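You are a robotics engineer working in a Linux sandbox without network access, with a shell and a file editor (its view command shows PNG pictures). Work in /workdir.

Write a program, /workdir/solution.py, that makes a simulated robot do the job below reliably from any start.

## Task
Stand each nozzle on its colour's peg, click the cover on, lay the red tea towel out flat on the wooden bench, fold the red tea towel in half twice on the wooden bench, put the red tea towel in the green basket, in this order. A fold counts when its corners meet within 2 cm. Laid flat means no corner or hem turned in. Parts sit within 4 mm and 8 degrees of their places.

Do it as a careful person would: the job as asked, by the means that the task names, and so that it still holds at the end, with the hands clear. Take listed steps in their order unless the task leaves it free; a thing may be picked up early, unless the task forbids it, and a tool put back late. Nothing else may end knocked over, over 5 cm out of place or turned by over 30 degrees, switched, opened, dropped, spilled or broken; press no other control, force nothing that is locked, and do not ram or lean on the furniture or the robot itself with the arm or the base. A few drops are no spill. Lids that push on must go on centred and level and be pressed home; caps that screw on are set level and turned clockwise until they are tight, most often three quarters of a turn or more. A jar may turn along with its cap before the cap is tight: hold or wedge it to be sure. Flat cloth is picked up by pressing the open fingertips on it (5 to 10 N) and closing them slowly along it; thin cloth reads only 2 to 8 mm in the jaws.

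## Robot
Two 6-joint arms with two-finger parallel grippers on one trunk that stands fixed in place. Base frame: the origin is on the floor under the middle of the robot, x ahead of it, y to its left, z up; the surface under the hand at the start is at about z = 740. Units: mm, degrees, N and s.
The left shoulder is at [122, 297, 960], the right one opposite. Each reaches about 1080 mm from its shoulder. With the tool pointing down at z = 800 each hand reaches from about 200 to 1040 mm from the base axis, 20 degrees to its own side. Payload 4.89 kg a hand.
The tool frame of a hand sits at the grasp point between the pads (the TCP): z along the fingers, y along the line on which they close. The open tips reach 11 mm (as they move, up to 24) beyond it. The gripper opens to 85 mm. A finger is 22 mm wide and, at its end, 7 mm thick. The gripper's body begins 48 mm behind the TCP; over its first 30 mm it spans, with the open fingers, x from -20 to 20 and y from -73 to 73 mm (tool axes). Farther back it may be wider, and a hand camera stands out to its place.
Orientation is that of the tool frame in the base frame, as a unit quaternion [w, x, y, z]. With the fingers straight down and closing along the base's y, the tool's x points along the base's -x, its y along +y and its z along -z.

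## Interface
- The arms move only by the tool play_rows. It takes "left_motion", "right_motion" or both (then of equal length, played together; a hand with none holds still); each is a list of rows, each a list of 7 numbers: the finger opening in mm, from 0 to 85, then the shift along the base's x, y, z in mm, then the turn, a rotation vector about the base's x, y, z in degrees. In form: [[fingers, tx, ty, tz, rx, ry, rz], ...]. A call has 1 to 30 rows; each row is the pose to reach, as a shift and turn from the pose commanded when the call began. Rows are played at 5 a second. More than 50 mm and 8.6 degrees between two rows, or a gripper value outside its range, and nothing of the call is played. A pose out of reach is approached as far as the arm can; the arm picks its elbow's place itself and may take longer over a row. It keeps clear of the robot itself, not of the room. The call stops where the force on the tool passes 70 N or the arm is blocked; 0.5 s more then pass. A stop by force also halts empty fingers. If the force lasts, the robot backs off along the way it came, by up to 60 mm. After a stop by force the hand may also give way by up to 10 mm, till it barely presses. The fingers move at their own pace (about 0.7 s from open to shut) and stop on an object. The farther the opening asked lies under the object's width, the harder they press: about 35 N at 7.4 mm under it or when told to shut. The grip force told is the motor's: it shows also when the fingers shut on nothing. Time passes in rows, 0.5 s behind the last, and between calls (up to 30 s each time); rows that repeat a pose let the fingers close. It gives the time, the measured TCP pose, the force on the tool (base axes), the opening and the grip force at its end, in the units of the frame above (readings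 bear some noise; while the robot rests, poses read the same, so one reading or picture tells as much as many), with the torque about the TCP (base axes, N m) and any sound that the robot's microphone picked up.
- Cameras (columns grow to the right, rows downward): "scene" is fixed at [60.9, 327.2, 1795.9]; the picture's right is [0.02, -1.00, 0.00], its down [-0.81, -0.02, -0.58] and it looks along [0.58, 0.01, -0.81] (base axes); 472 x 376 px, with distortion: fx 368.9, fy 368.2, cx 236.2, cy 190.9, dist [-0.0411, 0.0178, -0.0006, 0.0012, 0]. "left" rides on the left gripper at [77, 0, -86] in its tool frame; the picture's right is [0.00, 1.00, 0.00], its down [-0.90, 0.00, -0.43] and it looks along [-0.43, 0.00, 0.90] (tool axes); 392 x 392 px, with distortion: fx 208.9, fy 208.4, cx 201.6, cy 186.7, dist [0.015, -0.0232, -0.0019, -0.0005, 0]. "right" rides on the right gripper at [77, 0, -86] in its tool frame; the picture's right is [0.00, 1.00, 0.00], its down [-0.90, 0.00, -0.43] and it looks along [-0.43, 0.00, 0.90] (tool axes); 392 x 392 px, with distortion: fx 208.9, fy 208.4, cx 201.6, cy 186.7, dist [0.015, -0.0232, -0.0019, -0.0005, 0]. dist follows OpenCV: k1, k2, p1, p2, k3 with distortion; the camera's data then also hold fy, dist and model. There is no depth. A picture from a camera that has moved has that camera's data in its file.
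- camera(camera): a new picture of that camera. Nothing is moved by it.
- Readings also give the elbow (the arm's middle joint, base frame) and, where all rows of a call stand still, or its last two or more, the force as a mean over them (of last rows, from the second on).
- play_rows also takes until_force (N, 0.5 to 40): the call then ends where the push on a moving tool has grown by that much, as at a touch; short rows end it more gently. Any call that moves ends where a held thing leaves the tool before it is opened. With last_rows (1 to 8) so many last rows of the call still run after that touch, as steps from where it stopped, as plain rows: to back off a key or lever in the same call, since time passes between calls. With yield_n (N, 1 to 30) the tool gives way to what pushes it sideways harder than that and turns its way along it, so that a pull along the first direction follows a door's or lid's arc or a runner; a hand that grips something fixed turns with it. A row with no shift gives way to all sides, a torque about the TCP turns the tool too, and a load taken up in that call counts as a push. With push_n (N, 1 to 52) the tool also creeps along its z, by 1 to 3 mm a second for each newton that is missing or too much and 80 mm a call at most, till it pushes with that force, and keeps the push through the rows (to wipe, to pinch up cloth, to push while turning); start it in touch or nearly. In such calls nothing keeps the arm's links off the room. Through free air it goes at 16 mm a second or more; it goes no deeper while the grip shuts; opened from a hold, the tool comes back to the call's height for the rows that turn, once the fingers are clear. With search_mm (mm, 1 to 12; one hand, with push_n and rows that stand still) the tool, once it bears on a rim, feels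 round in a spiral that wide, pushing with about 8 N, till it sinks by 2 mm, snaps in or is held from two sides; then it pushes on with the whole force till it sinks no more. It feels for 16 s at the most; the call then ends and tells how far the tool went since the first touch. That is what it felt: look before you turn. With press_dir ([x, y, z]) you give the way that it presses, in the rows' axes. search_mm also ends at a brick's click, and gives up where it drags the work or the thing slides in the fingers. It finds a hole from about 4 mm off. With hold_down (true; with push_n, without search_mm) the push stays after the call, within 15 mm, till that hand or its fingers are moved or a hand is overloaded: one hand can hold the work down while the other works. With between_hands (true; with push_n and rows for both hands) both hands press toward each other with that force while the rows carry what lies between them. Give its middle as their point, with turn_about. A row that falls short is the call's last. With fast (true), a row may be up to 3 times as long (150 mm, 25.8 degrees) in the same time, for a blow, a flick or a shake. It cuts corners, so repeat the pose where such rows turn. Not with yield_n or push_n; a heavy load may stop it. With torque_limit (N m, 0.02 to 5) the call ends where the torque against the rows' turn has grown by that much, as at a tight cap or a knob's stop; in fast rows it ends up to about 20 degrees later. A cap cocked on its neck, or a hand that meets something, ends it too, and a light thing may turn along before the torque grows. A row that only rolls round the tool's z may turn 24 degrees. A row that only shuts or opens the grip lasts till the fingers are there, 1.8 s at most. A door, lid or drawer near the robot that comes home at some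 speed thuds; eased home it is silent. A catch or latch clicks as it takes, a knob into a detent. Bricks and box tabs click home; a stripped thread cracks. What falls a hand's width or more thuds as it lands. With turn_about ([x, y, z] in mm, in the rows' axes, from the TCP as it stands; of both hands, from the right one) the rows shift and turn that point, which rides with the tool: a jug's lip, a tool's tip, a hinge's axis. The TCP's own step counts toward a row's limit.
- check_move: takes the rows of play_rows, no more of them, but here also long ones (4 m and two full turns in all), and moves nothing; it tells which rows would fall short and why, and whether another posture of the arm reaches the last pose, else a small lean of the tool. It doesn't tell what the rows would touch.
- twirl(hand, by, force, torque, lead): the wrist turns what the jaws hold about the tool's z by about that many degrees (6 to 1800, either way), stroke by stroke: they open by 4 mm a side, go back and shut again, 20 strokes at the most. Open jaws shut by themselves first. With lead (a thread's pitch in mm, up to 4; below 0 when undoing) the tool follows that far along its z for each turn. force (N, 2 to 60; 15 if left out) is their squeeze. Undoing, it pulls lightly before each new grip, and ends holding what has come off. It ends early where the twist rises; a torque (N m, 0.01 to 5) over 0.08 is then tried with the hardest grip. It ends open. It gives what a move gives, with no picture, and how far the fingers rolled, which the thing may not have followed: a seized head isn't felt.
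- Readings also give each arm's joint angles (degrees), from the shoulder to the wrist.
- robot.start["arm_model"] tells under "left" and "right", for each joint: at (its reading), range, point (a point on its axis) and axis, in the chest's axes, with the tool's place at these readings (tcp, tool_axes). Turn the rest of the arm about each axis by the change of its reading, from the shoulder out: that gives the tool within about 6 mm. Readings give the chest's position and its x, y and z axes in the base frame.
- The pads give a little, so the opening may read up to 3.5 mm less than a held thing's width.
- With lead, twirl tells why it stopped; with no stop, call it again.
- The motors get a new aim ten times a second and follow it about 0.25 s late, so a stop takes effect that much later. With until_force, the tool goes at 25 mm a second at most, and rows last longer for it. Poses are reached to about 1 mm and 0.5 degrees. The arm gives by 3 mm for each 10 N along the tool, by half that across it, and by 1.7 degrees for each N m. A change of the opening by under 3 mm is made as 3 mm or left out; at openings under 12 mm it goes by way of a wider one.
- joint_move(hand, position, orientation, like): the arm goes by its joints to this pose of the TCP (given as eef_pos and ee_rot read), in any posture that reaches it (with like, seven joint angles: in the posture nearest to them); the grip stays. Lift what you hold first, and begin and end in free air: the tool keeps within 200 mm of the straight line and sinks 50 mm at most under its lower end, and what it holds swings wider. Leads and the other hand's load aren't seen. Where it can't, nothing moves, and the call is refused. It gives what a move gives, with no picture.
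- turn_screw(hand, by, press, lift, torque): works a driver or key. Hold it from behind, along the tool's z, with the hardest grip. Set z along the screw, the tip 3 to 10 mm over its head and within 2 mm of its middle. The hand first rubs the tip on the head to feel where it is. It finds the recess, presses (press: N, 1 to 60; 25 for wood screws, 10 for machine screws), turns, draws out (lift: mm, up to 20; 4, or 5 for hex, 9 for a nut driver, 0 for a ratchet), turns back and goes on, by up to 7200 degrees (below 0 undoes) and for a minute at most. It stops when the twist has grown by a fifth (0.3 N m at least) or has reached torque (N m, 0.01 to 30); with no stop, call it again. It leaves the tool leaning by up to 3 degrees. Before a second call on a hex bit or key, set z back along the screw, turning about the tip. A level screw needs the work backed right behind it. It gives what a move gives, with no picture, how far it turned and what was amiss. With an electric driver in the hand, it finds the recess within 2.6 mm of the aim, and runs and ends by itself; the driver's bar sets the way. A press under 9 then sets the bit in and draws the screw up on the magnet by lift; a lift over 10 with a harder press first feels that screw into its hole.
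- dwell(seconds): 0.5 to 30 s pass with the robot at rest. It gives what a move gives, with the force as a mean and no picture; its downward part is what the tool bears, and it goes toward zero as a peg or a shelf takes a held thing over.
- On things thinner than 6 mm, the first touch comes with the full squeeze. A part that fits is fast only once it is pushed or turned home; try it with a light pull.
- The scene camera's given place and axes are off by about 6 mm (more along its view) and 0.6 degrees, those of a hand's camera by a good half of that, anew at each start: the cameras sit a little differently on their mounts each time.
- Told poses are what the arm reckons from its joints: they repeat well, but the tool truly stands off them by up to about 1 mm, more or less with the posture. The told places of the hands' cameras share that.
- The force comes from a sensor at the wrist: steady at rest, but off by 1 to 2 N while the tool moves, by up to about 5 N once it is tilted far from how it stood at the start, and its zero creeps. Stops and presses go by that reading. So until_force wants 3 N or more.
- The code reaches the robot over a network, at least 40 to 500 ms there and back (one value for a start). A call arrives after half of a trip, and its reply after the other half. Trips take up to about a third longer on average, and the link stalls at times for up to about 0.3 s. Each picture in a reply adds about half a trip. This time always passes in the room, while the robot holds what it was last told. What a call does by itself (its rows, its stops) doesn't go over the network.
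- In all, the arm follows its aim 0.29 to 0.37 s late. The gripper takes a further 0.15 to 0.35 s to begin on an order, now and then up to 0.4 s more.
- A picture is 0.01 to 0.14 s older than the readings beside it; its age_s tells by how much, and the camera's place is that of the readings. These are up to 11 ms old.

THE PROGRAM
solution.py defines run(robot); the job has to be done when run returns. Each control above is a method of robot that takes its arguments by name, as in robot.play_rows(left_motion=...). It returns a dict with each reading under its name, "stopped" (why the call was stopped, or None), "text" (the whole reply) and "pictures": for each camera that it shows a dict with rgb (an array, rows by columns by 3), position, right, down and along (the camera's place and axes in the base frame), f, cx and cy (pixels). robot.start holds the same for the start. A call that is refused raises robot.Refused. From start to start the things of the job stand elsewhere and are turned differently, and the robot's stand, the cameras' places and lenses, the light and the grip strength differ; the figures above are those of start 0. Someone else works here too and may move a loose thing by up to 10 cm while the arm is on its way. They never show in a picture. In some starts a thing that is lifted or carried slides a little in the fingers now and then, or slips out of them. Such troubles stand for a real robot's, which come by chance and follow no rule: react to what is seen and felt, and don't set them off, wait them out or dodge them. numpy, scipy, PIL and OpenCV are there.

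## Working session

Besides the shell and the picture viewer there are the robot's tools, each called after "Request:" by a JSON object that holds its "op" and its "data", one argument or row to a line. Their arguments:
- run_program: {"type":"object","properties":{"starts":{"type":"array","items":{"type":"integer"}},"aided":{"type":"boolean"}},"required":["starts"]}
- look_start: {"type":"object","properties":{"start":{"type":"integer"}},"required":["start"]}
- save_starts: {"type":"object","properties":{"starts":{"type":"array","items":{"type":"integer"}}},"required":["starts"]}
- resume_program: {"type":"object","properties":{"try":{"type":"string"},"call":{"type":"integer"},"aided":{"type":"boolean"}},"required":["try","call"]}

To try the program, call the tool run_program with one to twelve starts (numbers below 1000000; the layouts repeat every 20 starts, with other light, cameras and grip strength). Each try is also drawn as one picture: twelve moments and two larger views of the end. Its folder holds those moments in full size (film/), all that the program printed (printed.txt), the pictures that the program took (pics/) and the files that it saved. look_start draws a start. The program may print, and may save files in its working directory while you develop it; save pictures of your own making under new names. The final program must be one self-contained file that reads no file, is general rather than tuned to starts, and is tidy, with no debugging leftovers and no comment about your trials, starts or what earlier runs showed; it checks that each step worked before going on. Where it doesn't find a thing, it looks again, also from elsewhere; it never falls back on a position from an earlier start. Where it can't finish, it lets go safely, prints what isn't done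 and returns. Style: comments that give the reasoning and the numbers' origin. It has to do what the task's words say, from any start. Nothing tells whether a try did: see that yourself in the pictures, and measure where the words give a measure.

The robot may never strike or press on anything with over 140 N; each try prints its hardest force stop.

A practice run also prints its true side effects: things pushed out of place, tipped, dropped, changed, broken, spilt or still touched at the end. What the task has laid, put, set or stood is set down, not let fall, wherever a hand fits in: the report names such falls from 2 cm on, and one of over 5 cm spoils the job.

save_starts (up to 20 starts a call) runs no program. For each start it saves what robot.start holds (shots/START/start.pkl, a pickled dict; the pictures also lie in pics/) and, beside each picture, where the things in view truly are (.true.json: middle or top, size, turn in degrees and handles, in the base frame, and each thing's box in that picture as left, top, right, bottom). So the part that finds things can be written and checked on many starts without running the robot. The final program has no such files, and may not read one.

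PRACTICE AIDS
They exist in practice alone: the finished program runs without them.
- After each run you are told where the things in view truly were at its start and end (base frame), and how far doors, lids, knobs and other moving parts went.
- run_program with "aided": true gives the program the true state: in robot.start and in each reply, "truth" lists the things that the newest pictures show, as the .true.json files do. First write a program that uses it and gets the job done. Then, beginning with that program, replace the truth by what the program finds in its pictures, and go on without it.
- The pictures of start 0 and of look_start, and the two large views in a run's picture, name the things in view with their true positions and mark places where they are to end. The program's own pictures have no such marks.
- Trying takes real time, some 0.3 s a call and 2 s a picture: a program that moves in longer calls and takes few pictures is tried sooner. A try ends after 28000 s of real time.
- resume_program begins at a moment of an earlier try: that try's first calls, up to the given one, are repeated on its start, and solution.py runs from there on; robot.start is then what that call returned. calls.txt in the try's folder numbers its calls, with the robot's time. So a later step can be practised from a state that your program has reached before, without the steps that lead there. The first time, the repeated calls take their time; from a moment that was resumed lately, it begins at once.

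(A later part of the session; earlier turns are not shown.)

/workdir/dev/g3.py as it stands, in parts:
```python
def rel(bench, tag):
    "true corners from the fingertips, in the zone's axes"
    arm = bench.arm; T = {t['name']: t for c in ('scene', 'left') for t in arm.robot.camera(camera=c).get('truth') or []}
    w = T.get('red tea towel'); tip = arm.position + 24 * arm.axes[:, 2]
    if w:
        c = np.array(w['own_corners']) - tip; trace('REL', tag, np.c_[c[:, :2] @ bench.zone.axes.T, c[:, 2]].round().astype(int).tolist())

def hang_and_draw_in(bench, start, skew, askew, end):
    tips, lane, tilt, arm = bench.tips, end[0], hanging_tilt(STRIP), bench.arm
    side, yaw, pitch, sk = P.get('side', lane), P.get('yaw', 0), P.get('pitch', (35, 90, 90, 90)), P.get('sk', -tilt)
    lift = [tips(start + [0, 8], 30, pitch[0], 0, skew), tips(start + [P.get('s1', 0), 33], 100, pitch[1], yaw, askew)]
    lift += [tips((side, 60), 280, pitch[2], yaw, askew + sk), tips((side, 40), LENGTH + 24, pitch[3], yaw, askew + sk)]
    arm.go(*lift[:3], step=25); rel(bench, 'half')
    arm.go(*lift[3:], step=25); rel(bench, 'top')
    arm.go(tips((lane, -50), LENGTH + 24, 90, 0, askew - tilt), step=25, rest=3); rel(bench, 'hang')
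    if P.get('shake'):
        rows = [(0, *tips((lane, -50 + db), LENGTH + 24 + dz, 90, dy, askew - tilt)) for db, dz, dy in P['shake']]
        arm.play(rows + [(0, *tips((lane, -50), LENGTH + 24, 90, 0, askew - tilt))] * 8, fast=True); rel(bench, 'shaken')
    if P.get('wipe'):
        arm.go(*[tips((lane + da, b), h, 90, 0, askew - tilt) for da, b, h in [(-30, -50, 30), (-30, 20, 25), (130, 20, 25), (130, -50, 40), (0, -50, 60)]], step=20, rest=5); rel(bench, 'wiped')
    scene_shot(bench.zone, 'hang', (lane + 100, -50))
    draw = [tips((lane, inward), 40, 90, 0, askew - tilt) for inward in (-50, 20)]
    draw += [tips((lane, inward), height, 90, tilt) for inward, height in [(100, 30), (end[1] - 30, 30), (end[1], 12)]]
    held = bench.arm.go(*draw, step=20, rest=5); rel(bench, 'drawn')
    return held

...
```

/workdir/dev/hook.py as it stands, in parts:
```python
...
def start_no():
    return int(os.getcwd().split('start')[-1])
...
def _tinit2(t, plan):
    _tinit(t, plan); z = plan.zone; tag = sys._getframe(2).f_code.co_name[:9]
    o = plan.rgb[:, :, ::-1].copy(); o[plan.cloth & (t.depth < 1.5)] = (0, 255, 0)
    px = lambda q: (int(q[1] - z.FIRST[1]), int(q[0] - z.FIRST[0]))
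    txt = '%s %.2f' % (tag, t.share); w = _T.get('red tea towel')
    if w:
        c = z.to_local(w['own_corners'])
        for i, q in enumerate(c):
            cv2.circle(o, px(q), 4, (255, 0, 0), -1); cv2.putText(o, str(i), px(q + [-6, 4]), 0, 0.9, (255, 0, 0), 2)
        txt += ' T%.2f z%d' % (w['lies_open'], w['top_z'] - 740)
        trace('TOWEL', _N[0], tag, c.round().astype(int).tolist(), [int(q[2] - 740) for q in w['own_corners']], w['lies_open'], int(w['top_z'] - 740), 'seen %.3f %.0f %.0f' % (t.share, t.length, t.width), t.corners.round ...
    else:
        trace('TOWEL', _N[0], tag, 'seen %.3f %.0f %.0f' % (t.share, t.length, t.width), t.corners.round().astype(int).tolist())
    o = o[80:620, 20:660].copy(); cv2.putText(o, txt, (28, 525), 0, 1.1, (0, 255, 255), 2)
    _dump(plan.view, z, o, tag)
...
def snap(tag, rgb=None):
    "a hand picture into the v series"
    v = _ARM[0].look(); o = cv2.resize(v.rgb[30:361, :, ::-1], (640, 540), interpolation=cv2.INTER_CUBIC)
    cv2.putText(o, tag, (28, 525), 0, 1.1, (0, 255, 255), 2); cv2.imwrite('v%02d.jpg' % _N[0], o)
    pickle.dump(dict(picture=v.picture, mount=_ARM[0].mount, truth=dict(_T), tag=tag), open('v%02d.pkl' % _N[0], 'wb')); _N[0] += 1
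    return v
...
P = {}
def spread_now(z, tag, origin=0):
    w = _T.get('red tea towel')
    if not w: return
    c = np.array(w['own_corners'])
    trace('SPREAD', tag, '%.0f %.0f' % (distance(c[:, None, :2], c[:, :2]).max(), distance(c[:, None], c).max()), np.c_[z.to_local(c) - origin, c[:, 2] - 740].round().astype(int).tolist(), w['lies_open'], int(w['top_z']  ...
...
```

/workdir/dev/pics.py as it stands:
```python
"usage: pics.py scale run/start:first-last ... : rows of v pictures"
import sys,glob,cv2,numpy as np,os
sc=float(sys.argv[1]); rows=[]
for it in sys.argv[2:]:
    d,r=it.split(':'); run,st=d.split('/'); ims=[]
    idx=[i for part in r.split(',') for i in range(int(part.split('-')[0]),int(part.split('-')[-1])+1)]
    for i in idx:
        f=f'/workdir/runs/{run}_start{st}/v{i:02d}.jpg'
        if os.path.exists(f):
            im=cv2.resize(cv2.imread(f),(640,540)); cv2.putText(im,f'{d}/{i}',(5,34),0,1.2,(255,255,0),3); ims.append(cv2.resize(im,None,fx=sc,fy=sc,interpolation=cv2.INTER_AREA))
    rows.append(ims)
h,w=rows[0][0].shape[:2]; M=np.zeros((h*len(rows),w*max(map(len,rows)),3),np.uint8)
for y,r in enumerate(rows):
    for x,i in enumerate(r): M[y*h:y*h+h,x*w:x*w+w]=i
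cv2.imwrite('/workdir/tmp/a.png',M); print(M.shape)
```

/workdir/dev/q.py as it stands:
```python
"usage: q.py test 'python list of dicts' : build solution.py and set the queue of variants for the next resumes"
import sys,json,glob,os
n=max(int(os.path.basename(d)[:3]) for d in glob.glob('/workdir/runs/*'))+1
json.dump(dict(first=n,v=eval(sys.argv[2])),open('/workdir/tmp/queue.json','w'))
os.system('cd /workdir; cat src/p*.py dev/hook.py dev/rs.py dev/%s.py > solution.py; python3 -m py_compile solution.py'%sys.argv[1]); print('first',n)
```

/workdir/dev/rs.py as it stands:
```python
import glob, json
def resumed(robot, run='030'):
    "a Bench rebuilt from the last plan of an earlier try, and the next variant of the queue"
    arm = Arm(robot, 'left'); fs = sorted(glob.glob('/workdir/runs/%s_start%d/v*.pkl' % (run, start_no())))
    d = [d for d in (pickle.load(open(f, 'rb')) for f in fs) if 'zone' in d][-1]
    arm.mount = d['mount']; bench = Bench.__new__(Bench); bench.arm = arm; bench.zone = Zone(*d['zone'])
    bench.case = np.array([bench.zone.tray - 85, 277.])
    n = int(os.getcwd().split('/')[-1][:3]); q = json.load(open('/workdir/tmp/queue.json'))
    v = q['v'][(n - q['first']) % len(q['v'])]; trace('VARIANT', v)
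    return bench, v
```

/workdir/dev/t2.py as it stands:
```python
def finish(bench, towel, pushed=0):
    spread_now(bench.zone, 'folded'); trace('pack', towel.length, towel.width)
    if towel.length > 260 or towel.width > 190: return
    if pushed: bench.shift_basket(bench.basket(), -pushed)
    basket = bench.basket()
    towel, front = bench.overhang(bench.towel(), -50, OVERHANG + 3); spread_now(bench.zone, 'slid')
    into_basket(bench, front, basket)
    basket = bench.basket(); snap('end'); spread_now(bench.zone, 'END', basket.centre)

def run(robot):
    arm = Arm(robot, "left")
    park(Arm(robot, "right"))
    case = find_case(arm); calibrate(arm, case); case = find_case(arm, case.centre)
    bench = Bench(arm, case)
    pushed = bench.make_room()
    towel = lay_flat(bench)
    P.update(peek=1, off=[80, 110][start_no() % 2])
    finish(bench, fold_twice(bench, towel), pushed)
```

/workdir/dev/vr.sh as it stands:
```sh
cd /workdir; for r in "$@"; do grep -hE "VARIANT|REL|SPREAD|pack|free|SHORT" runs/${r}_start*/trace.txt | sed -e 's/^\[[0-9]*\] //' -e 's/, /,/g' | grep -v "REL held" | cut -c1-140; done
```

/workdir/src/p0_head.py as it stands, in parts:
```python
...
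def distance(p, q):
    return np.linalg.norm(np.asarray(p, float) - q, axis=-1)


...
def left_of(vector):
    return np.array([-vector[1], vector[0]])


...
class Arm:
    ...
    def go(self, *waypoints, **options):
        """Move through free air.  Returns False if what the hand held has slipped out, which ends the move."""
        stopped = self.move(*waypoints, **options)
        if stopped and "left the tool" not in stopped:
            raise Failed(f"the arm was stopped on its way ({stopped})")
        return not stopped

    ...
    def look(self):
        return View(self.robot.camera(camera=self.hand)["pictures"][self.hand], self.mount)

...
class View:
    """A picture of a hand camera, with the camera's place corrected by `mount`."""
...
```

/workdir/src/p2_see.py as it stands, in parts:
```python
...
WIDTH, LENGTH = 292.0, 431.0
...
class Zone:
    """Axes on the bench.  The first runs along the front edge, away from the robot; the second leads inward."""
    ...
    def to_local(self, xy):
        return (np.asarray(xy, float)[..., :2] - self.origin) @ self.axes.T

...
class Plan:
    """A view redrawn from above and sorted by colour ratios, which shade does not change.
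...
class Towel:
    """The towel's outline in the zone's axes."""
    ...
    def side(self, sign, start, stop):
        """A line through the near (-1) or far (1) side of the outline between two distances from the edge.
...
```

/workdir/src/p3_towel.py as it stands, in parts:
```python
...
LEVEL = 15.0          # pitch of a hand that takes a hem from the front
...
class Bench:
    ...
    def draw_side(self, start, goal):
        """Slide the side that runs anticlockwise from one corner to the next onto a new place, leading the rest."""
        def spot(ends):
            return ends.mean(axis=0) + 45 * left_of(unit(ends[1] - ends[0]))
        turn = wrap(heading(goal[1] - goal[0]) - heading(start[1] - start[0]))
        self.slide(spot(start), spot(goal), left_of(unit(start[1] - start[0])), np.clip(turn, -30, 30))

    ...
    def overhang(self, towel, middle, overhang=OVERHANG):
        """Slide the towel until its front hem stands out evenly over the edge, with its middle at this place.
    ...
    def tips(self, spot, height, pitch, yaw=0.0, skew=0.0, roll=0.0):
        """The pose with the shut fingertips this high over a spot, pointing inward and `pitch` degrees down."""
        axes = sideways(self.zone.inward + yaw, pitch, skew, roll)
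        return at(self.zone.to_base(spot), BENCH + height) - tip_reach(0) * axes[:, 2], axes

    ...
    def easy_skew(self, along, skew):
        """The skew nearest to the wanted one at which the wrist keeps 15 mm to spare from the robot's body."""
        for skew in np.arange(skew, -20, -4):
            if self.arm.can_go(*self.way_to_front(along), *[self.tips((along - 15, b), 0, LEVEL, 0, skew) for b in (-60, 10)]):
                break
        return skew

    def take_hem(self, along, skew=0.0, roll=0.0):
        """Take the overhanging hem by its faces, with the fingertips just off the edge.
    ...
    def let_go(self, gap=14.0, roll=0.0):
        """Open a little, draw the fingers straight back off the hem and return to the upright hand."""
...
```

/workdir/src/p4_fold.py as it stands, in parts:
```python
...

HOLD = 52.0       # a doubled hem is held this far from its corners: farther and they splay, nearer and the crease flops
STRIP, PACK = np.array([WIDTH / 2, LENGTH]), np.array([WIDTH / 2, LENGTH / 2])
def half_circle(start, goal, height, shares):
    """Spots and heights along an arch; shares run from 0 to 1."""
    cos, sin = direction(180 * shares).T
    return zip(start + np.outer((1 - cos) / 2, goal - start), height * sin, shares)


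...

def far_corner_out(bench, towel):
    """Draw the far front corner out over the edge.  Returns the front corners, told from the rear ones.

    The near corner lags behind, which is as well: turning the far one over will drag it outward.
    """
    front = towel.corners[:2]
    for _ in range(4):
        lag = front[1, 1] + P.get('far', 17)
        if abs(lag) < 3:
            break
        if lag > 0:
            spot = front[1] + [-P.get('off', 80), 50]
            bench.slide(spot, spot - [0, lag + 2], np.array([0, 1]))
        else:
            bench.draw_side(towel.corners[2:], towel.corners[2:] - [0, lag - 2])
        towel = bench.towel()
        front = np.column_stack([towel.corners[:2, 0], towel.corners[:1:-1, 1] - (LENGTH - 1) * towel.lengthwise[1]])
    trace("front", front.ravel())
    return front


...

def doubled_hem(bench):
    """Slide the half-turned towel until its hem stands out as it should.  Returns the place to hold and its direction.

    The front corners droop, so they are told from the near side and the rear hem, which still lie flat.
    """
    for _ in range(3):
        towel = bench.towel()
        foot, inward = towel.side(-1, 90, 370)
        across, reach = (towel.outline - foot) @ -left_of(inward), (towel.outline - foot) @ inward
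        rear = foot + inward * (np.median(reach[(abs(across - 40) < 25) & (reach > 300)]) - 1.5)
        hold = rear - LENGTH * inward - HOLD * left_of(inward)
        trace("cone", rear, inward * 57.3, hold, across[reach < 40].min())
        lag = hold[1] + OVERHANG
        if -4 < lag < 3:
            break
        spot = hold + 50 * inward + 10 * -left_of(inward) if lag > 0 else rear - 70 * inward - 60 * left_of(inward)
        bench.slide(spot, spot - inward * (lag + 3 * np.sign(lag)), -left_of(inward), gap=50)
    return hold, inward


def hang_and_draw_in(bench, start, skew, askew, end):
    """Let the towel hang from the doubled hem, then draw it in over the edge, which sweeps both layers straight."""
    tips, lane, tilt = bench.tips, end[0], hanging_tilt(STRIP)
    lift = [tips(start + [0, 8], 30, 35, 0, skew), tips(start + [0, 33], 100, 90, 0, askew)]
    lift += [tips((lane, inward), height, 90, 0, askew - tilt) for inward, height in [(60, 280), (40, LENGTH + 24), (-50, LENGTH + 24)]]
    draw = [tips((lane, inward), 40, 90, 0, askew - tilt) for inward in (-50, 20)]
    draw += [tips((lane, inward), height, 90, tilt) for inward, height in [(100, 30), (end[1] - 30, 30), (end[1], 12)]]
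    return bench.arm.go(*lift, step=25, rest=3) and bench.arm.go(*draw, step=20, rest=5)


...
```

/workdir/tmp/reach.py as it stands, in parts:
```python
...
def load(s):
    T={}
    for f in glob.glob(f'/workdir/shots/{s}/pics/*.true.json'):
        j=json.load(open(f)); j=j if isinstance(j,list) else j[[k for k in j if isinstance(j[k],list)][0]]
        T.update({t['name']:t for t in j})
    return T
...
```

View /workdir/tmp/a.png

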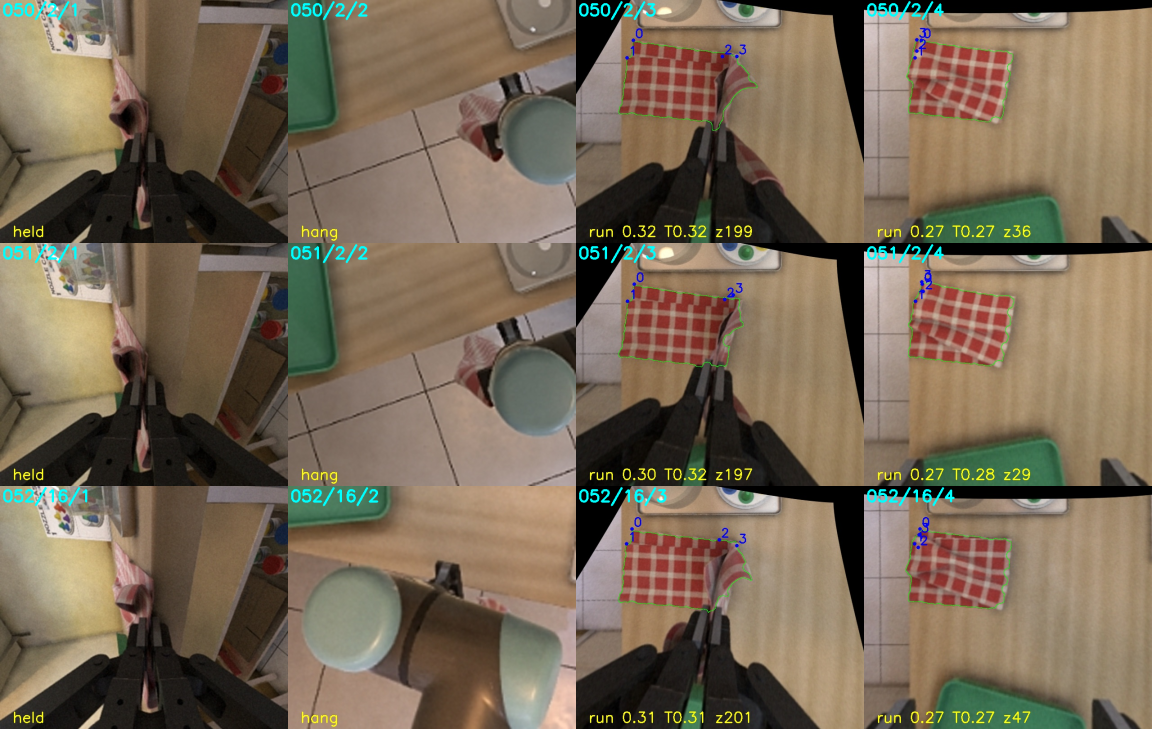

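```bash
cd /workdir; python3 - <<'E'
p='dev/g3.py'; s=open(p).read()
s=s.replace("    held = bench.arm.go(*draw","""    if P.get('path'):
        draw = [tips((lane, b), h, 90, tilt * y, (askew - tilt) * (1 - y)) for b, h, y in P['path']] + [tips((lane, end[1]), 12, 90, tilt)]
    held = bench.arm.go(*draw""")
open(p,'w').write(s)
E
python3 dev/q.py g3 "[dict(pitch=(15,15,30,55),hold=42,sk=0,path=p) for p in ([(-50,370,0),(130,350,0),(300,130,.5),(390,35,1)], [(-50,290,0),(130,260,0),(300,110,.5),(390,35,1)], [(-50,370,0),(130,350,0),(300,130,.5),(390,35,1)])]"
```

```text
first 53
```

Request:
{"op": "resume_program", "data": {
  "try": "041_start2",
  "call": 85,
  "aided": true
}}

```text
start 2: the program ran to its end; ended at 260 s after 31 calls; force stops 0; side effects: towel basket was pushed out of place; picture: runs/053_start2/film.png
truly, at the start (base frame, mm): red piping nozzle middle [477.0, 339.0, 766.0], turned -135.0 degrees; orange piping nozzle middle [368.0, 363.0, 766.0], turned -135.0 degrees; yellow piping nozzle middle [544.0, 272.0, 766.0], turned -135.0 degrees; green piping nozzle middle [410.0, 406.0, 766.0], turned -135.0 degrees; blue piping nozzle middle [502.0, 229.0, 766.0], turned -135.0 degrees; purple piping nozzle middle [435.0, 296.0, 766.0], turned -135.0 degrees; case cover middle [504.0, 476.0, 784.0], turned -135.0 degrees; red tea towel middle [741.0, 601.0, 759.0], its own corners [[838.0, 602.0, 741.0], [822.0, 529.0, 741.0], [622.0, 643.0, 741.0], [749.0, 747.0, 741.0]], 26% lying open; wooden bench top [890.0, 468.0, 740.0], turned -135.0 degrees; towel basket top [915.0, 792.0, 744.0], turned -145.0 degrees; nozzle tray middle [511.0, 373.0, 746.0], turned -135.0 degrees; nozzle case middle [614.0,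 366.0, 765.0], turned -135.0 degrees; nozzle leaflet middle [868.0, 74.0, 873.0], turned -138.0 degrees
truly, at the end (base frame, mm): red piping nozzle middle [477.0, 339.0, 766.0], turned -135.0 degrees; orange piping nozzle middle [368.0, 363.0, 766.0], turned -135.0 degrees; yellow piping nozzle middle [544.0, 272.0, 766.0], turned -135.0 degrees; green piping nozzle middle [410.0, 406.0, 766.0], turned -135.0 degrees; blue piping nozzle middle [502.0, 229.0, 766.0], turned -135.0 degrees; purple piping nozzle middle [435.0, 296.0, 766.0], turned -135.0 degrees; case cover middle [504.0, 476.0, 784.0], turned -135.0 degrees; red tea towel middle [635.0, 611.0, 746.0], its own corners [[509.0, 613.0, 743.0], [529.0, 643.0, 742.0], [517.0, 629.0, 741.0], [510.0, 613.0, 759.0]], 28% lying open; wooden bench top [890.0, 468.0, 740.0], turned -135.0 degrees; towel basket top [951.0, 828.0, 744.0], turned -145.0 degrees; nozzle case middle [614.0, 366.0, 765.0], turned -135.0 degrees
```

Request:
{"op": "resume_program", "data": {
  "try": "041_start2",
  "call": 85,
  "aided": true
}}

```text
start 2: the program ran to its end; ended at 260 s after 31 calls; force stops 0; side effects: towel basket was pushed out of place; picture: runs/054_start2/film.png
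truly, at the start (base frame, mm): red piping nozzle middle [477.0, 339.0, 766.0], turned -135.0 degrees; orange piping nozzle middle [368.0, 363.0, 766.0], turned -135.0 degrees; yellow piping nozzle middle [544.0, 272.0, 766.0], turned -135.0 degrees; green piping nozzle middle [410.0, 406.0, 766.0], turned -135.0 degrees; blue piping nozzle middle [502.0, 229.0, 766.0], turned -135.0 degrees; purple piping nozzle middle [435.0, 296.0, 766.0], turned -135.0 degrees; case cover middle [504.0, 476.0, 784.0], turned -135.0 degrees; red tea towel middle [741.0, 601.0, 759.0], its own corners [[838.0, 602.0, 741.0], [822.0, 529.0, 741.0], [622.0, 643.0, 741.0], [749.0, 747.0, 741.0]], 26% lying open; wooden bench top [890.0, 468.0, 740.0], turned -135.0 degrees; towel basket top [915.0, 792.0, 744.0], turned -145.0 degrees; nozzle tray middle [511.0, 373.0, 746.0], turned -135.0 degrees; nozzle case middle [614.0, 366.0, 765.0], turned -135.0 degrees; nozzle leaflet middle [868.0, 74.0, 873.0], turned -138.0 degrees
truly, at the end (base frame, mm): red piping nozzle middle [477.0, 339.0, 766.0], turned -135.0 degrees; orange piping nozzle middle [368.0, 363.0, 766.0], turned -135.0 degrees; yellow piping nozzle middle [544.0, 272.0, 766.0], turned -135.0 degrees; green piping nozzle middle [410.0, 406.0, 766.0], turned -135.0 degrees; blue piping nozzle middle [502.0, 229.0, 766.0], turned -135.0 degrees; purple piping nozzle middle [435.0, 296.0, 766.0], turned -135.0 degrees; case cover middle [504.0, 476.0, 784.0], turned -135.0 degrees; red tea towel middle [642.0, 613.0, 746.0], its own corners [[512.0, 617.0, 741.0], [534.0, 647.0, 744.0], [530.0, 620.0, 743.0], [513.0, 612.0, 745.0]], 29% lying open; wooden bench top [890.0, 468.0, 740.0], turned -135.0 degrees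; towel basket top [951.0, 828.0, 744.0], turned -145.0 degrees; nozzle case middle [614.0, 366.0, 765.0], turned -135.0 degrees
```

Request:
{"op": "resume_program", "data": {
  "try": "041_start16",
  "call": 88,
  "aided": true
}}

```text
start 16: the program ran to its end; ended at 246 s after 31 calls; force stops 0; side effects: none; picture: runs/055_start16/film.png
truly, at the start (base frame, mm): red piping nozzle middle [548.0, 268.0, 766.0], turned -135.0 degrees; orange piping nozzle middle [438.0, 293.0, 766.0], turned -135.0 degrees; yellow piping nozzle middle [615.0, 201.0, 766.0], turned -135.0 degrees; green piping nozzle middle [481.0, 335.0, 766.0], turned -135.0 degrees; blue piping nozzle middle [573.0, 158.0, 766.0], turned -135.0 degrees; purple piping nozzle middle [506.0, 226.0, 766.0], turned -135.0 degrees; case cover middle [575.0, 405.0, 784.0], turned -135.0 degrees; red tea towel middle [812.0, 530.0, 759.0], its own corners [[909.0, 532.0, 741.0], [893.0, 458.0, 741.0], [693.0, 573.0, 741.0], [820.0, 677.0, 741.0]], 26% lying open; wooden bench top [960.0, 397.0, 740.0], turned -135.0 degrees; towel basket top [1008.0, 721.0, 744.0], turned -119.0 degrees; nozzle leaflet middle [919.0, 23.0, 873.0], turned -136.0 degrees; nozzle tray middle [582.0, 302.0, 746.0], turned -135.0 degrees
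truly, at the end (base frame, mm): red piping nozzle middle [548.0, 268.0, 766.0], turned -135.0 degrees; orange piping nozzle middle [438.0, 293.0, 766.0], turned -135.0 degrees; yellow piping nozzle middle [615.0, 201.0, 766.0], turned -135.0 degrees; green piping nozzle middle [481.0, 335.0, 766.0], turned -135.0 degrees; blue piping nozzle middle [573.0, 158.0, 766.0], turned -135.0 degrees; purple piping nozzle middle [506.0, 226.0, 766.0], turned -135.0 degrees; case cover middle [575.0, 405.0, 784.0], turned -135.0 degrees; red tea towel middle [703.0, 544.0, 745.0], its own corners [[580.0, 542.0, 741.0], [595.0, 570.0, 742.0], [578.0, 557.0, 741.0], [570.0, 542.0, 753.0]], 28% lying open; wooden bench top [960.0, 397.0, 740.0], turned -135.0 degrees; towel basket top [1037.0, 751.0, 744.0], turned -119.0 degrees; nozzle case middle [685.0, 295.0, 765.0], turned -135.0 degrees
```

```bash
cd /workdir; sh /workdir/dev/vr.sh 053 054 055 | grep -vE "half|top"; python3 dev/pics.py 0.5 053/2:3-4 054/2:3-4 055/16:3-4; python3 -c "
import cv2,numpy as np; a=cv2.imread('tmp/a.png'); h=a.shape[0]//3; w=a.shape[1]//2; cv2.imwrite('tmp/a.png',np.vstack([np.hstack([a[i*h:i*h+h,j*w:j*w+w] for i in range(3)]) for j in range(2)]))"
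```

```text
VARIANT {'pitch': [15,15,30,55],'hold': 42,'sk': 0,'path': [[-50,370,0],[130,350,0],[300,130,0.5],[390,35,1]]}
REL hang [[-98,4,-414],[-79,-3,-416],[-42,-6,18],[-19,36,5]]
REL drawn [[-111,-397,-8],[-76,-404,-8],[-41,-6,16],[-20,5,-10]]
free end [-163.2    0. ] [ 6.8 56.9] 157.08 24.16
SPREAD folded 36 39 [[-163,26,3],[-127,19,2],[-146,21,1],[-162,27,19]] 0.28 42
pack 231.01 166.61
VARIANT {'pitch': [15,15,30,55],'hold': 42,'sk': 0,'path': [[-50,290,0],[130,260,0],[300,110,0.5],[390,35,1]]}
REL hang [[-96,3,-413],[-81,-6,-414],[-41,-6,20],[-22,36,11]]
REL drawn [[-107,-397,-9],[-71,-403,-9],[-43,3,15],[-53,29,7]]
free end [-158.4    0. ] [ 6.4 56.9] 158.41 24.34
SPREAD folded 41 41 [[-158,26,1],[-121,20,4],[-143,36,3],[-160,30,5]] 0.29 30
pack 227.38 166.93
VARIANT {'pitch': [15,15,30,55],'hold': 42,'sk': 0,'path': [[-50,370,0],[130,350,0],[300,130,0.5],[390,35,1]]}
REL hang [[-96,3,-411],[-92,1,-414],[-45,-8,19],[-24,33,13]]
REL drawn [[-110,-398,-11],[-81,-406,-10],[-47,4,14],[-48,27,3]]
free end [-159.7    0. ] [ 6.8 56.9] 156.46 20.27
SPREAD folded 38 39 [[-162,27,1],[-131,18,2],[-153,15,1],[-169,20,13]] 0.28 34
pack 234.19 170.03
(810, 640, 3)
```

View /workdir/tmp/a.png

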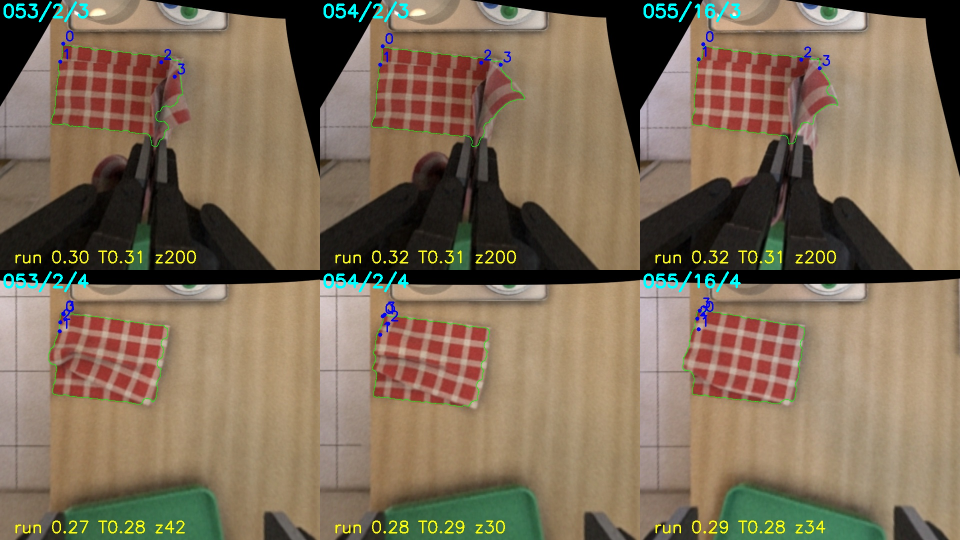

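```bash
cd /workdir; cat > dev/off.py <<'E'
import sys,pickle,glob,cv2,numpy as np,os
trace=lambda *a:None
for f in ('p0_head','p1_case','p2_see','p3_towel','p4_fold'): exec(open(f'/workdir/src/{f}.py').read())
np.set_printoptions(precision=1,suppress=True,linewidth=200)
def views(runs,cond):
    for r in runs:
        for d in sorted(glob.glob(f'/workdir/runs/{r}_start*'),key=lambda d:int(d.split('start')[-1])):
            for f in sorted(glob.glob(d+'/v*.pkl')):
                v=pickle.load(open(f,'rb')); w=v['truth'].get('red tea towel')
                if 'zone' in v and w and cond(v,w):
                    z=Zone(*v['zone']); c=np.c_[z.to_local(w['own_corners']),np.array(w['own_corners'])[:,2]-740]
                    yield f[14:-4],v,Towel(Plan(View(v['picture'],v['mount']),z)),c
E
cat > tmp/m1.py <<'E'
exec(open('/workdir/dev/off.py').read())
prev=None
for name,v,t,c in views(['039','041'],lambda v,w:w['lies_open']>0.955):
    n=t.side(-1,12,130); f=t.side(1,12,130)
    print(name.replace('_start','/'),v['tag'][:4],'near',np.array([n[0][0]-c[2,0],t.corners[0,0]-c[2,0]]),'far',np.array([f[0][0]-c[3,0],t.corners[1,0]-c[3,0]]),'w %.1f'%(f[0][0]-n[0][0]),'b',c[2:,1].round(),c[2:,2].round(),'rear',c[1::-1,1].round())
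E
python3 tmp/m1.py
```

```text
039/0/v05 spre near [0.2 1.7] far [4.3 0.4] w 275.6 b [-26. -13.] [-13.  -6.] rear [401. 418.]
039/0/v06 smoo near [5.5 3.9] far [-41.3   2.1] w 243.2 b [12. 25.] [1. 1.] rear [443. 455.]
039/0/v07 over near [3.5 4.3] far [3.9 0.7] w 291.1 b [-19. -12.] [ -8. -10.] rear [410. 415.]
039/1/v05 spre near [-6.8 -5.3] far [-2.  -0.5] w 291.0 b [-28.  -3.] [-14.   1.] rear [399. 411.]
039/1/v06 smoo near [ 0.8 -0.3] far [-4.4 -3.9] w 284.6 b [ 3. 16.] [10.  1.] rear [433. 429.]
039/1/v07 smoo near [ 0.5 -1.9] far [-47.2  -3.4] w 242.9 b [12. 21.] [9. 1.] rear [444. 430.]
039/1/v11 spre near [-1.7 -2.5] far [-1.9 -1.4] w 291.6 b [-30.  -5.] [-13.   1.] rear [399. 426.]
039/1/v12 smoo near [ 0.8 -0.6] far [-1.9 -3.5] w 287.8 b [-17.  11.] [2. 1.] rear [414. 442.]
039/1/v13 smoo near [ 1.5 -0.1] far [-32.   -3.5] w 261.9 b [ 7. 20.] [6. 1.] rear [439. 441.]
039/1/v14 over near [0.5 0.4] far [-1.4 -4.9] w 291.5 b [-24. -12.] [-4. -5.] rear [408. 420.]
039/1/v15 over near [-0.6 -1.5] far [-1.1  1.1] w 290.1 b [-25. -14.] [-18. -16.] rear [400. 410.]
039/2/v07 smoo near [ 0.9 -0.7] far [-74.1  -3.2] w 215.6 b [10. 31.] [5. 1.] rear [443. 455.]
039/2/v08 over near [-0.4  0.3] far [-2.3 -2.1] w 291.5 b [-19. -11.] [-6. -1.] rear [412. 421.]
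039/2/v09 over near [-1.4 -1. ] far [-1.1  0.4] w 290.8 b [-24. -16.] [-10. -13.] rear [404. 411.]
039/5/v06 smoo near [-0.3 -1.8] far [-21.6   0.5] w 266.5 b [11. 25.] [7. 1.] rear [440. 454.]
039/5/v07 over near [-1.2 -2.6] far [ 1.5 -4.2] w 291.2 b [-14. -13.] [-10. -11.] rear [412. 414.]
039/9/v05 spre near [0.5 0.5] far [1.6 3.7] w 291.0 b [-22. -16.] [-12. -16.] rear [407. 408.]
039/9/v06 smoo near [1.7 0.4] far [ 0.2 -0.5] w 288.4 b [12. 14.] [1. 1.] rear [447. 446.]
039/9/v07 over near [2.3 0.9] far [1.6 0.5] w 292.8 b [-1.  0.] [1. 1.] rear [434. 434.]
039/9/v08 over near [0.2 1. ] far [ 1.7 -1.3] w 294.9 b [-18. -12.] [-9. -9.] rear [413. 417.]
039/11/v05 spre near [-1.5 -1.8] far [7.8 9.6] w 273.0 b [-24. -12.] [ -9. -27.] rear [405. 400.]
039/11/v06 smoo near [ 5.9 -0.9] far [-0.7 -1.3] w 272.7 b [14. 14.] [3. 1.] rear [447. 448.]
039/11/v07 over near [-0.5 -0.6] far [ 1.3 -1.9] w 290.3 b [-19. -14.] [-10.  -3.] rear [410. 418.]
039/13/v05 spre near [-4.8 -4.8] far [0.6 2.7] w 293.8 b [-24.  -5.] [-16.   1.] rear [400. 427.]
039/13/v06 smoo near [ 0.1 -1.1] far [-42.7  -0.6] w 247.8 b [11. 30.] [11.  1.] rear [441. 458.]
039/13/v07 over near [-0.4 -0.7] far [ 1.2 -5.7] w 293.6 b [-13. -11.] [ -9. -11.] rear [413. 418.]
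039/19/v06 smoo near [2.8 0.1] far [-0.   0.4] w 282.8 b [-6. -1.] [4. 1.] rear [426. 420.]
039/19/v07 smoo near [2.  1.2] far [-0.9 -0.4] w 289.8 b [11. 11.] [4. 1.] rear [444. 423.]
039/19/v13 smoo near [2.7 0.2] far [7.9 9.5] w 291.5 b [  6. -13.] [  9. -26.] rear [426. 397.]
039/19/v14 smoo near [69.4 -0.3] far [-0.6 -0.5] w 219.1 b [34.  3.] [9. 1.] rear [455. 436.]
039/19/v15 over near [ 2.9 -0.9] far [1.3 0.6] w 291.9 b [  1. -10.] [8. 0.] rear [431. 421.]
039/19/v16 over near [3.3 1.7] far [1.1 1.8] w 289.8 b [-24. -14.] [ -6. -11.] rear [406. 411.]
041/0/v06 smoo near [5.4 4. ] far [-4.3  3.2] w 278.1 b [11. 15.] [3. 1.] rear [446. 447.]
041/0/v07 far_ near [5.1 5.2] far [ 6.4 -1.4] w 291.8 b [-16. -14.] [-7. -8.] rear [416. 414.]
041/2/v05 spre near [ 0.4 -1.1] far [0.9 3.5] w 274.9 b [-23. -22.] [-10. -19.] rear [407. 406.]
041/2/v06 smoo near [5.9 0.3] far [-2.1 -1.6] w 281.9 b [14.  9.] [4. 1.] rear [448. 443.]
041/2/v07 far_ near [ 2.  -0.7] far [-1.5 -0.4] w 289.3 b [ -5. -15.] [ 5. -3.] rear [429. 419.]
041/2/v08 far_ near [ 2.3 -1. ] far [-1.3 -3.4] w 289.9 b [ -7. -18.] [ 4. -6.] rear [426. 415.]
041/5/v07 smoo near [ 1.9 -0.4] far [-45.6   0.3] w 214.9 b [12. 24.] [2. 1.] rear [444. 451.]
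041/5/v08 smoo near [2.1 0.3] far [-0.2  0.4] w 282.7 b [15. 12.] [2. 1.] rear [440. 444.]
041/5/v09 far_ near [1.1 0.1] far [ 1.8 -0. ] w 289.9 b [ -8. -12.] [ 1. -4.] rear [425. 420.]
041/5/v10 far_ near [2.2 1.8] far [3.3 5.3] w 291.7 b [-12. -14.] [ -6. -13.] rear [418. 412.]
041/9/v05 spre near [-1.3 -2.2] far [4.5 6.9] w 276.0 b [-20. -15.] [-25. -15.] rear [402. 408.]
041/9/v06 smoo near [ 1.9 -0.2] far [-14.3  -0.6] w 274.4 b [11. 21.] [5. 1.] rear [446. 450.]
041/9/v07 far_ near [1.2 0.2] far [ 1.3 -2.8] w 292.1 b [-19. -12.] [-7. -5.] rear [414. 418.]
041/9/v08 far_ near [0.8 0.2] far [1.9 4. ] w 292.4 b [-22. -11.] [ -9. -11.] rear [410. 413.]
041/11/v11 spre near [-4.4 -3.1] far [2.1 0.1] w 293.5 b [-18.  -9.] [-18.   1.] rear [400. 422.]
041/11/v12 smoo near [0.8 0.5] far [-59.4  -1.4] w 226.8 b [10. 27.] [1. 1.] rear [441. 455.]
041/11/v13 far_ near [-2.4 -2.5] far [ 2.4 -1.8] w 293.4 b [-16. -15.] [-20.  -3.] rear [400. 416.]
041/11/v14 far_ near [-3.  -3.1] far [ 1.7 -2.5] w 293.3 b [ -9. -17.] [-25.  -6.] rear [396. 412.]
041/13/v05 spre near [-2.6 -3.4] far [1.8 1.4] w 292.8 b [-18.  -9.] [-24.  -2.] rear [399. 423.]
041/13/v06 smoo near [ 0.6 -0.6] far [-29.3  -0.9] w 261.4 b [11. 26.] [5. 1.] rear [440. 456.]
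041/13/v07 far_ near [-1.2 -1.7] far [ 2.4 -0.6] w 292.8 b [-19. -10.] [-20. -10.] rear [402. 419.]
041/13/v08 far_ near [-0.7 -2. ] far [2.1 4.2] w 292.8 b [-14. -12.] [-27. -14.] rear [398. 415.]
041/16/v06 smoo near [51.4 -1.7] far [ 1.5 -0.7] w 235.4 b [33. -1.] [9. 1.] rear [456. 431.]
041/16/v07 smoo near [78.1 -1.2] far [-1.  -1.2] w 208.9 b [30. 12.] [10.  1.] rear [451. 444.]
041/16/v08 far_ near [ 0.8 -0.1] far [ 4.7 -4.4] w 294.0 b [  9. -12.] [10. -6.] rear [435. 420.]
041/16/v09 far_ near [ 1.6 -0.5] far [ 5.6 -6.2] w 293.4 b [  6. -15.] [ 10. -11.] rear [431. 414.]
```

```bash
cd /workdir; python3 - <<'E'
p='src/p4_fold.py'; s=open(p).read()
a=s.index('def far_corner_out'); b=s.index('def doubled_hem')
s=s[:a]+'''def front_corners(towel):
    """The flat towel's front corners, told from its sides and rear hem, since they sag where they overhang."""
    sides = [towel.side(sign, 40, 160) for sign in (-1, 1)]
    fronts = towel.corners[:1:-1, 1] - (LENGTH + 1) * towel.lengthwise[1]
    return np.array([foot + inward * front / inward[1] for (foot, inward), front in zip(sides, fronts)])


def far_corner_out(bench, towel):
    """Slide the towel until its far front corner stands out over the edge.  Returns the front corners.

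    The near corner is kept 8 mm behind, which is as far as turning the other one over will drag it.
    """
    for _ in range(7):
        front, rear = front_corners(towel), towel.corners[2:]
        slant, lag = 8 - (front[0, 1] - front[1, 1]), front[1, 1] + P.get('far', 17)
        trace("front", front.ravel())
        if abs(slant) > 6:
            shift = np.array([1.2 * slant, max(6, 4 - lag)])
            bench.draw_side(rear, rear + shift + np.outer([-1, 1], [0, slant / 2]))
        elif lag < -2.5:
            bench.draw_side(rear, rear + [0, 8 - lag])
        elif lag > 2.5:
            bench.draw_side(front, front - [0, lag + 2])
        else:
            break
        towel = bench.towel()
    return front_corners(towel)


def corner_below(bench):
    """The near front corner and the direction of the side that leaves it, while the hand hovers beside it."""
    towel = Towel(Plan(bench.arm.look(), bench.zone))
    foot, inward = towel.side(-1, 12, 90)
    across, reach = (towel.outline - foot) @ -left_of(inward), (towel.outline - foot) @ inward
    return foot + inward * np.median(reach[(abs(across - 14) < 8) & (reach < 40)]), inward


def turn_corner_over(bench, front):
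    """Take the far front corner and turn it over, like a page, onto the near one."""
    arm, tips = bench.arm, bench.tips
    skew = bench.easy_skew(front[0, 0], 4)
    start = bench.take_hem(front[1, 0] - 20, roll=-180)
    if start is None:
        return False
    mirrored = (start - front[1]) * [-1, 1]
    # The turn drags the near corner some 18 mm ahead of it and 8 mm outward, so it is looked at again on arrival.
    goal = front[0] + mirrored + [-14, -8]
    arch = half_circle(start, goal, 0.85 * distance(start, goal) / 2, np.linspace(0, 1, 13)[1:-2])
    held = arm.go(*[tips(spot, height + 14 * share, LEVEL, skew * share, roll=-180 * (1 - share))
                    for spot, height, share in arch], tips(goal, 60, 45, skew), step=25, rest=2)
    corner, inward = corner_below(bench)
    first, goal = goal, corner + mirrored + P.get('shift', [4, 0])
    held &= arm.go(tips(goal, 40, LEVEL, skew), tips(goal, 14, LEVEL, skew), step=15)
    trace("turned", skew, mirrored, corner, inward * 57.3, goal - first, held, arm.gap)
    if P.get('peek'): snap('turned'); spread_now(bench.zone, 'held')
    bench.let_go(16)
    return held


'''+s[b:]
a=s.index('    lift = [tips(start + [0, 8], 30'); b=s.index('    draw = [tips((lane')
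s=s[:a]+'''    # The hand stays flatter than the rising cloth, or the upper corner would be pulled back over the fingers.
    lift = [tips(start + [0, 8], 30, LEVEL, 0, skew), tips(start + [0, 33], 100, LEVEL, 0, askew)]
    lift += [tips((lane, inward), height, pitch, 0, askew)
             for inward, height, pitch in [(60, 280, 30), (40, LENGTH + 24, 55), (-50, LENGTH + 24, 90)]]
'''+s[b:]
s=s.replace("draw = [tips((lane, inward), 40, 90, 0, askew - tilt)","draw = [tips((lane, inward), 40, 90, 0, askew)")
s=s.replace('''    return bench.arm.go(*lift, step=25, rest=3) and bench.arm.go(*draw, step=20, rest=5)''','''    held = bench.arm.go(*lift, step=25, rest=3)
    rel(bench, 'hang')
    held = held and bench.arm.go(*draw, step=20, rest=5)
    rel(bench, 'drawn')
    return held''')
s=s.replace("HOLD = 52.0 ","HOLD = 49.0 ")
open(p,'w').write(s)
p='dev/g3.py'; s=open(p).read(); r=s[:s.index('def hang_and')]
open('dev/hook.py','a').write(r.replace("for c in ('scene', 'left')","for c in ('left',)"))
p='dev/t2.py'; s=open(p).read()
s=s.replace("peek=1, off=[80, 110][start_no() % 2]","peek=1")
open(p,'w').write(s)
E
python3 dev/pics.py 0.45 041/1:0-3
```

```text
(243, 1152, 3)
```

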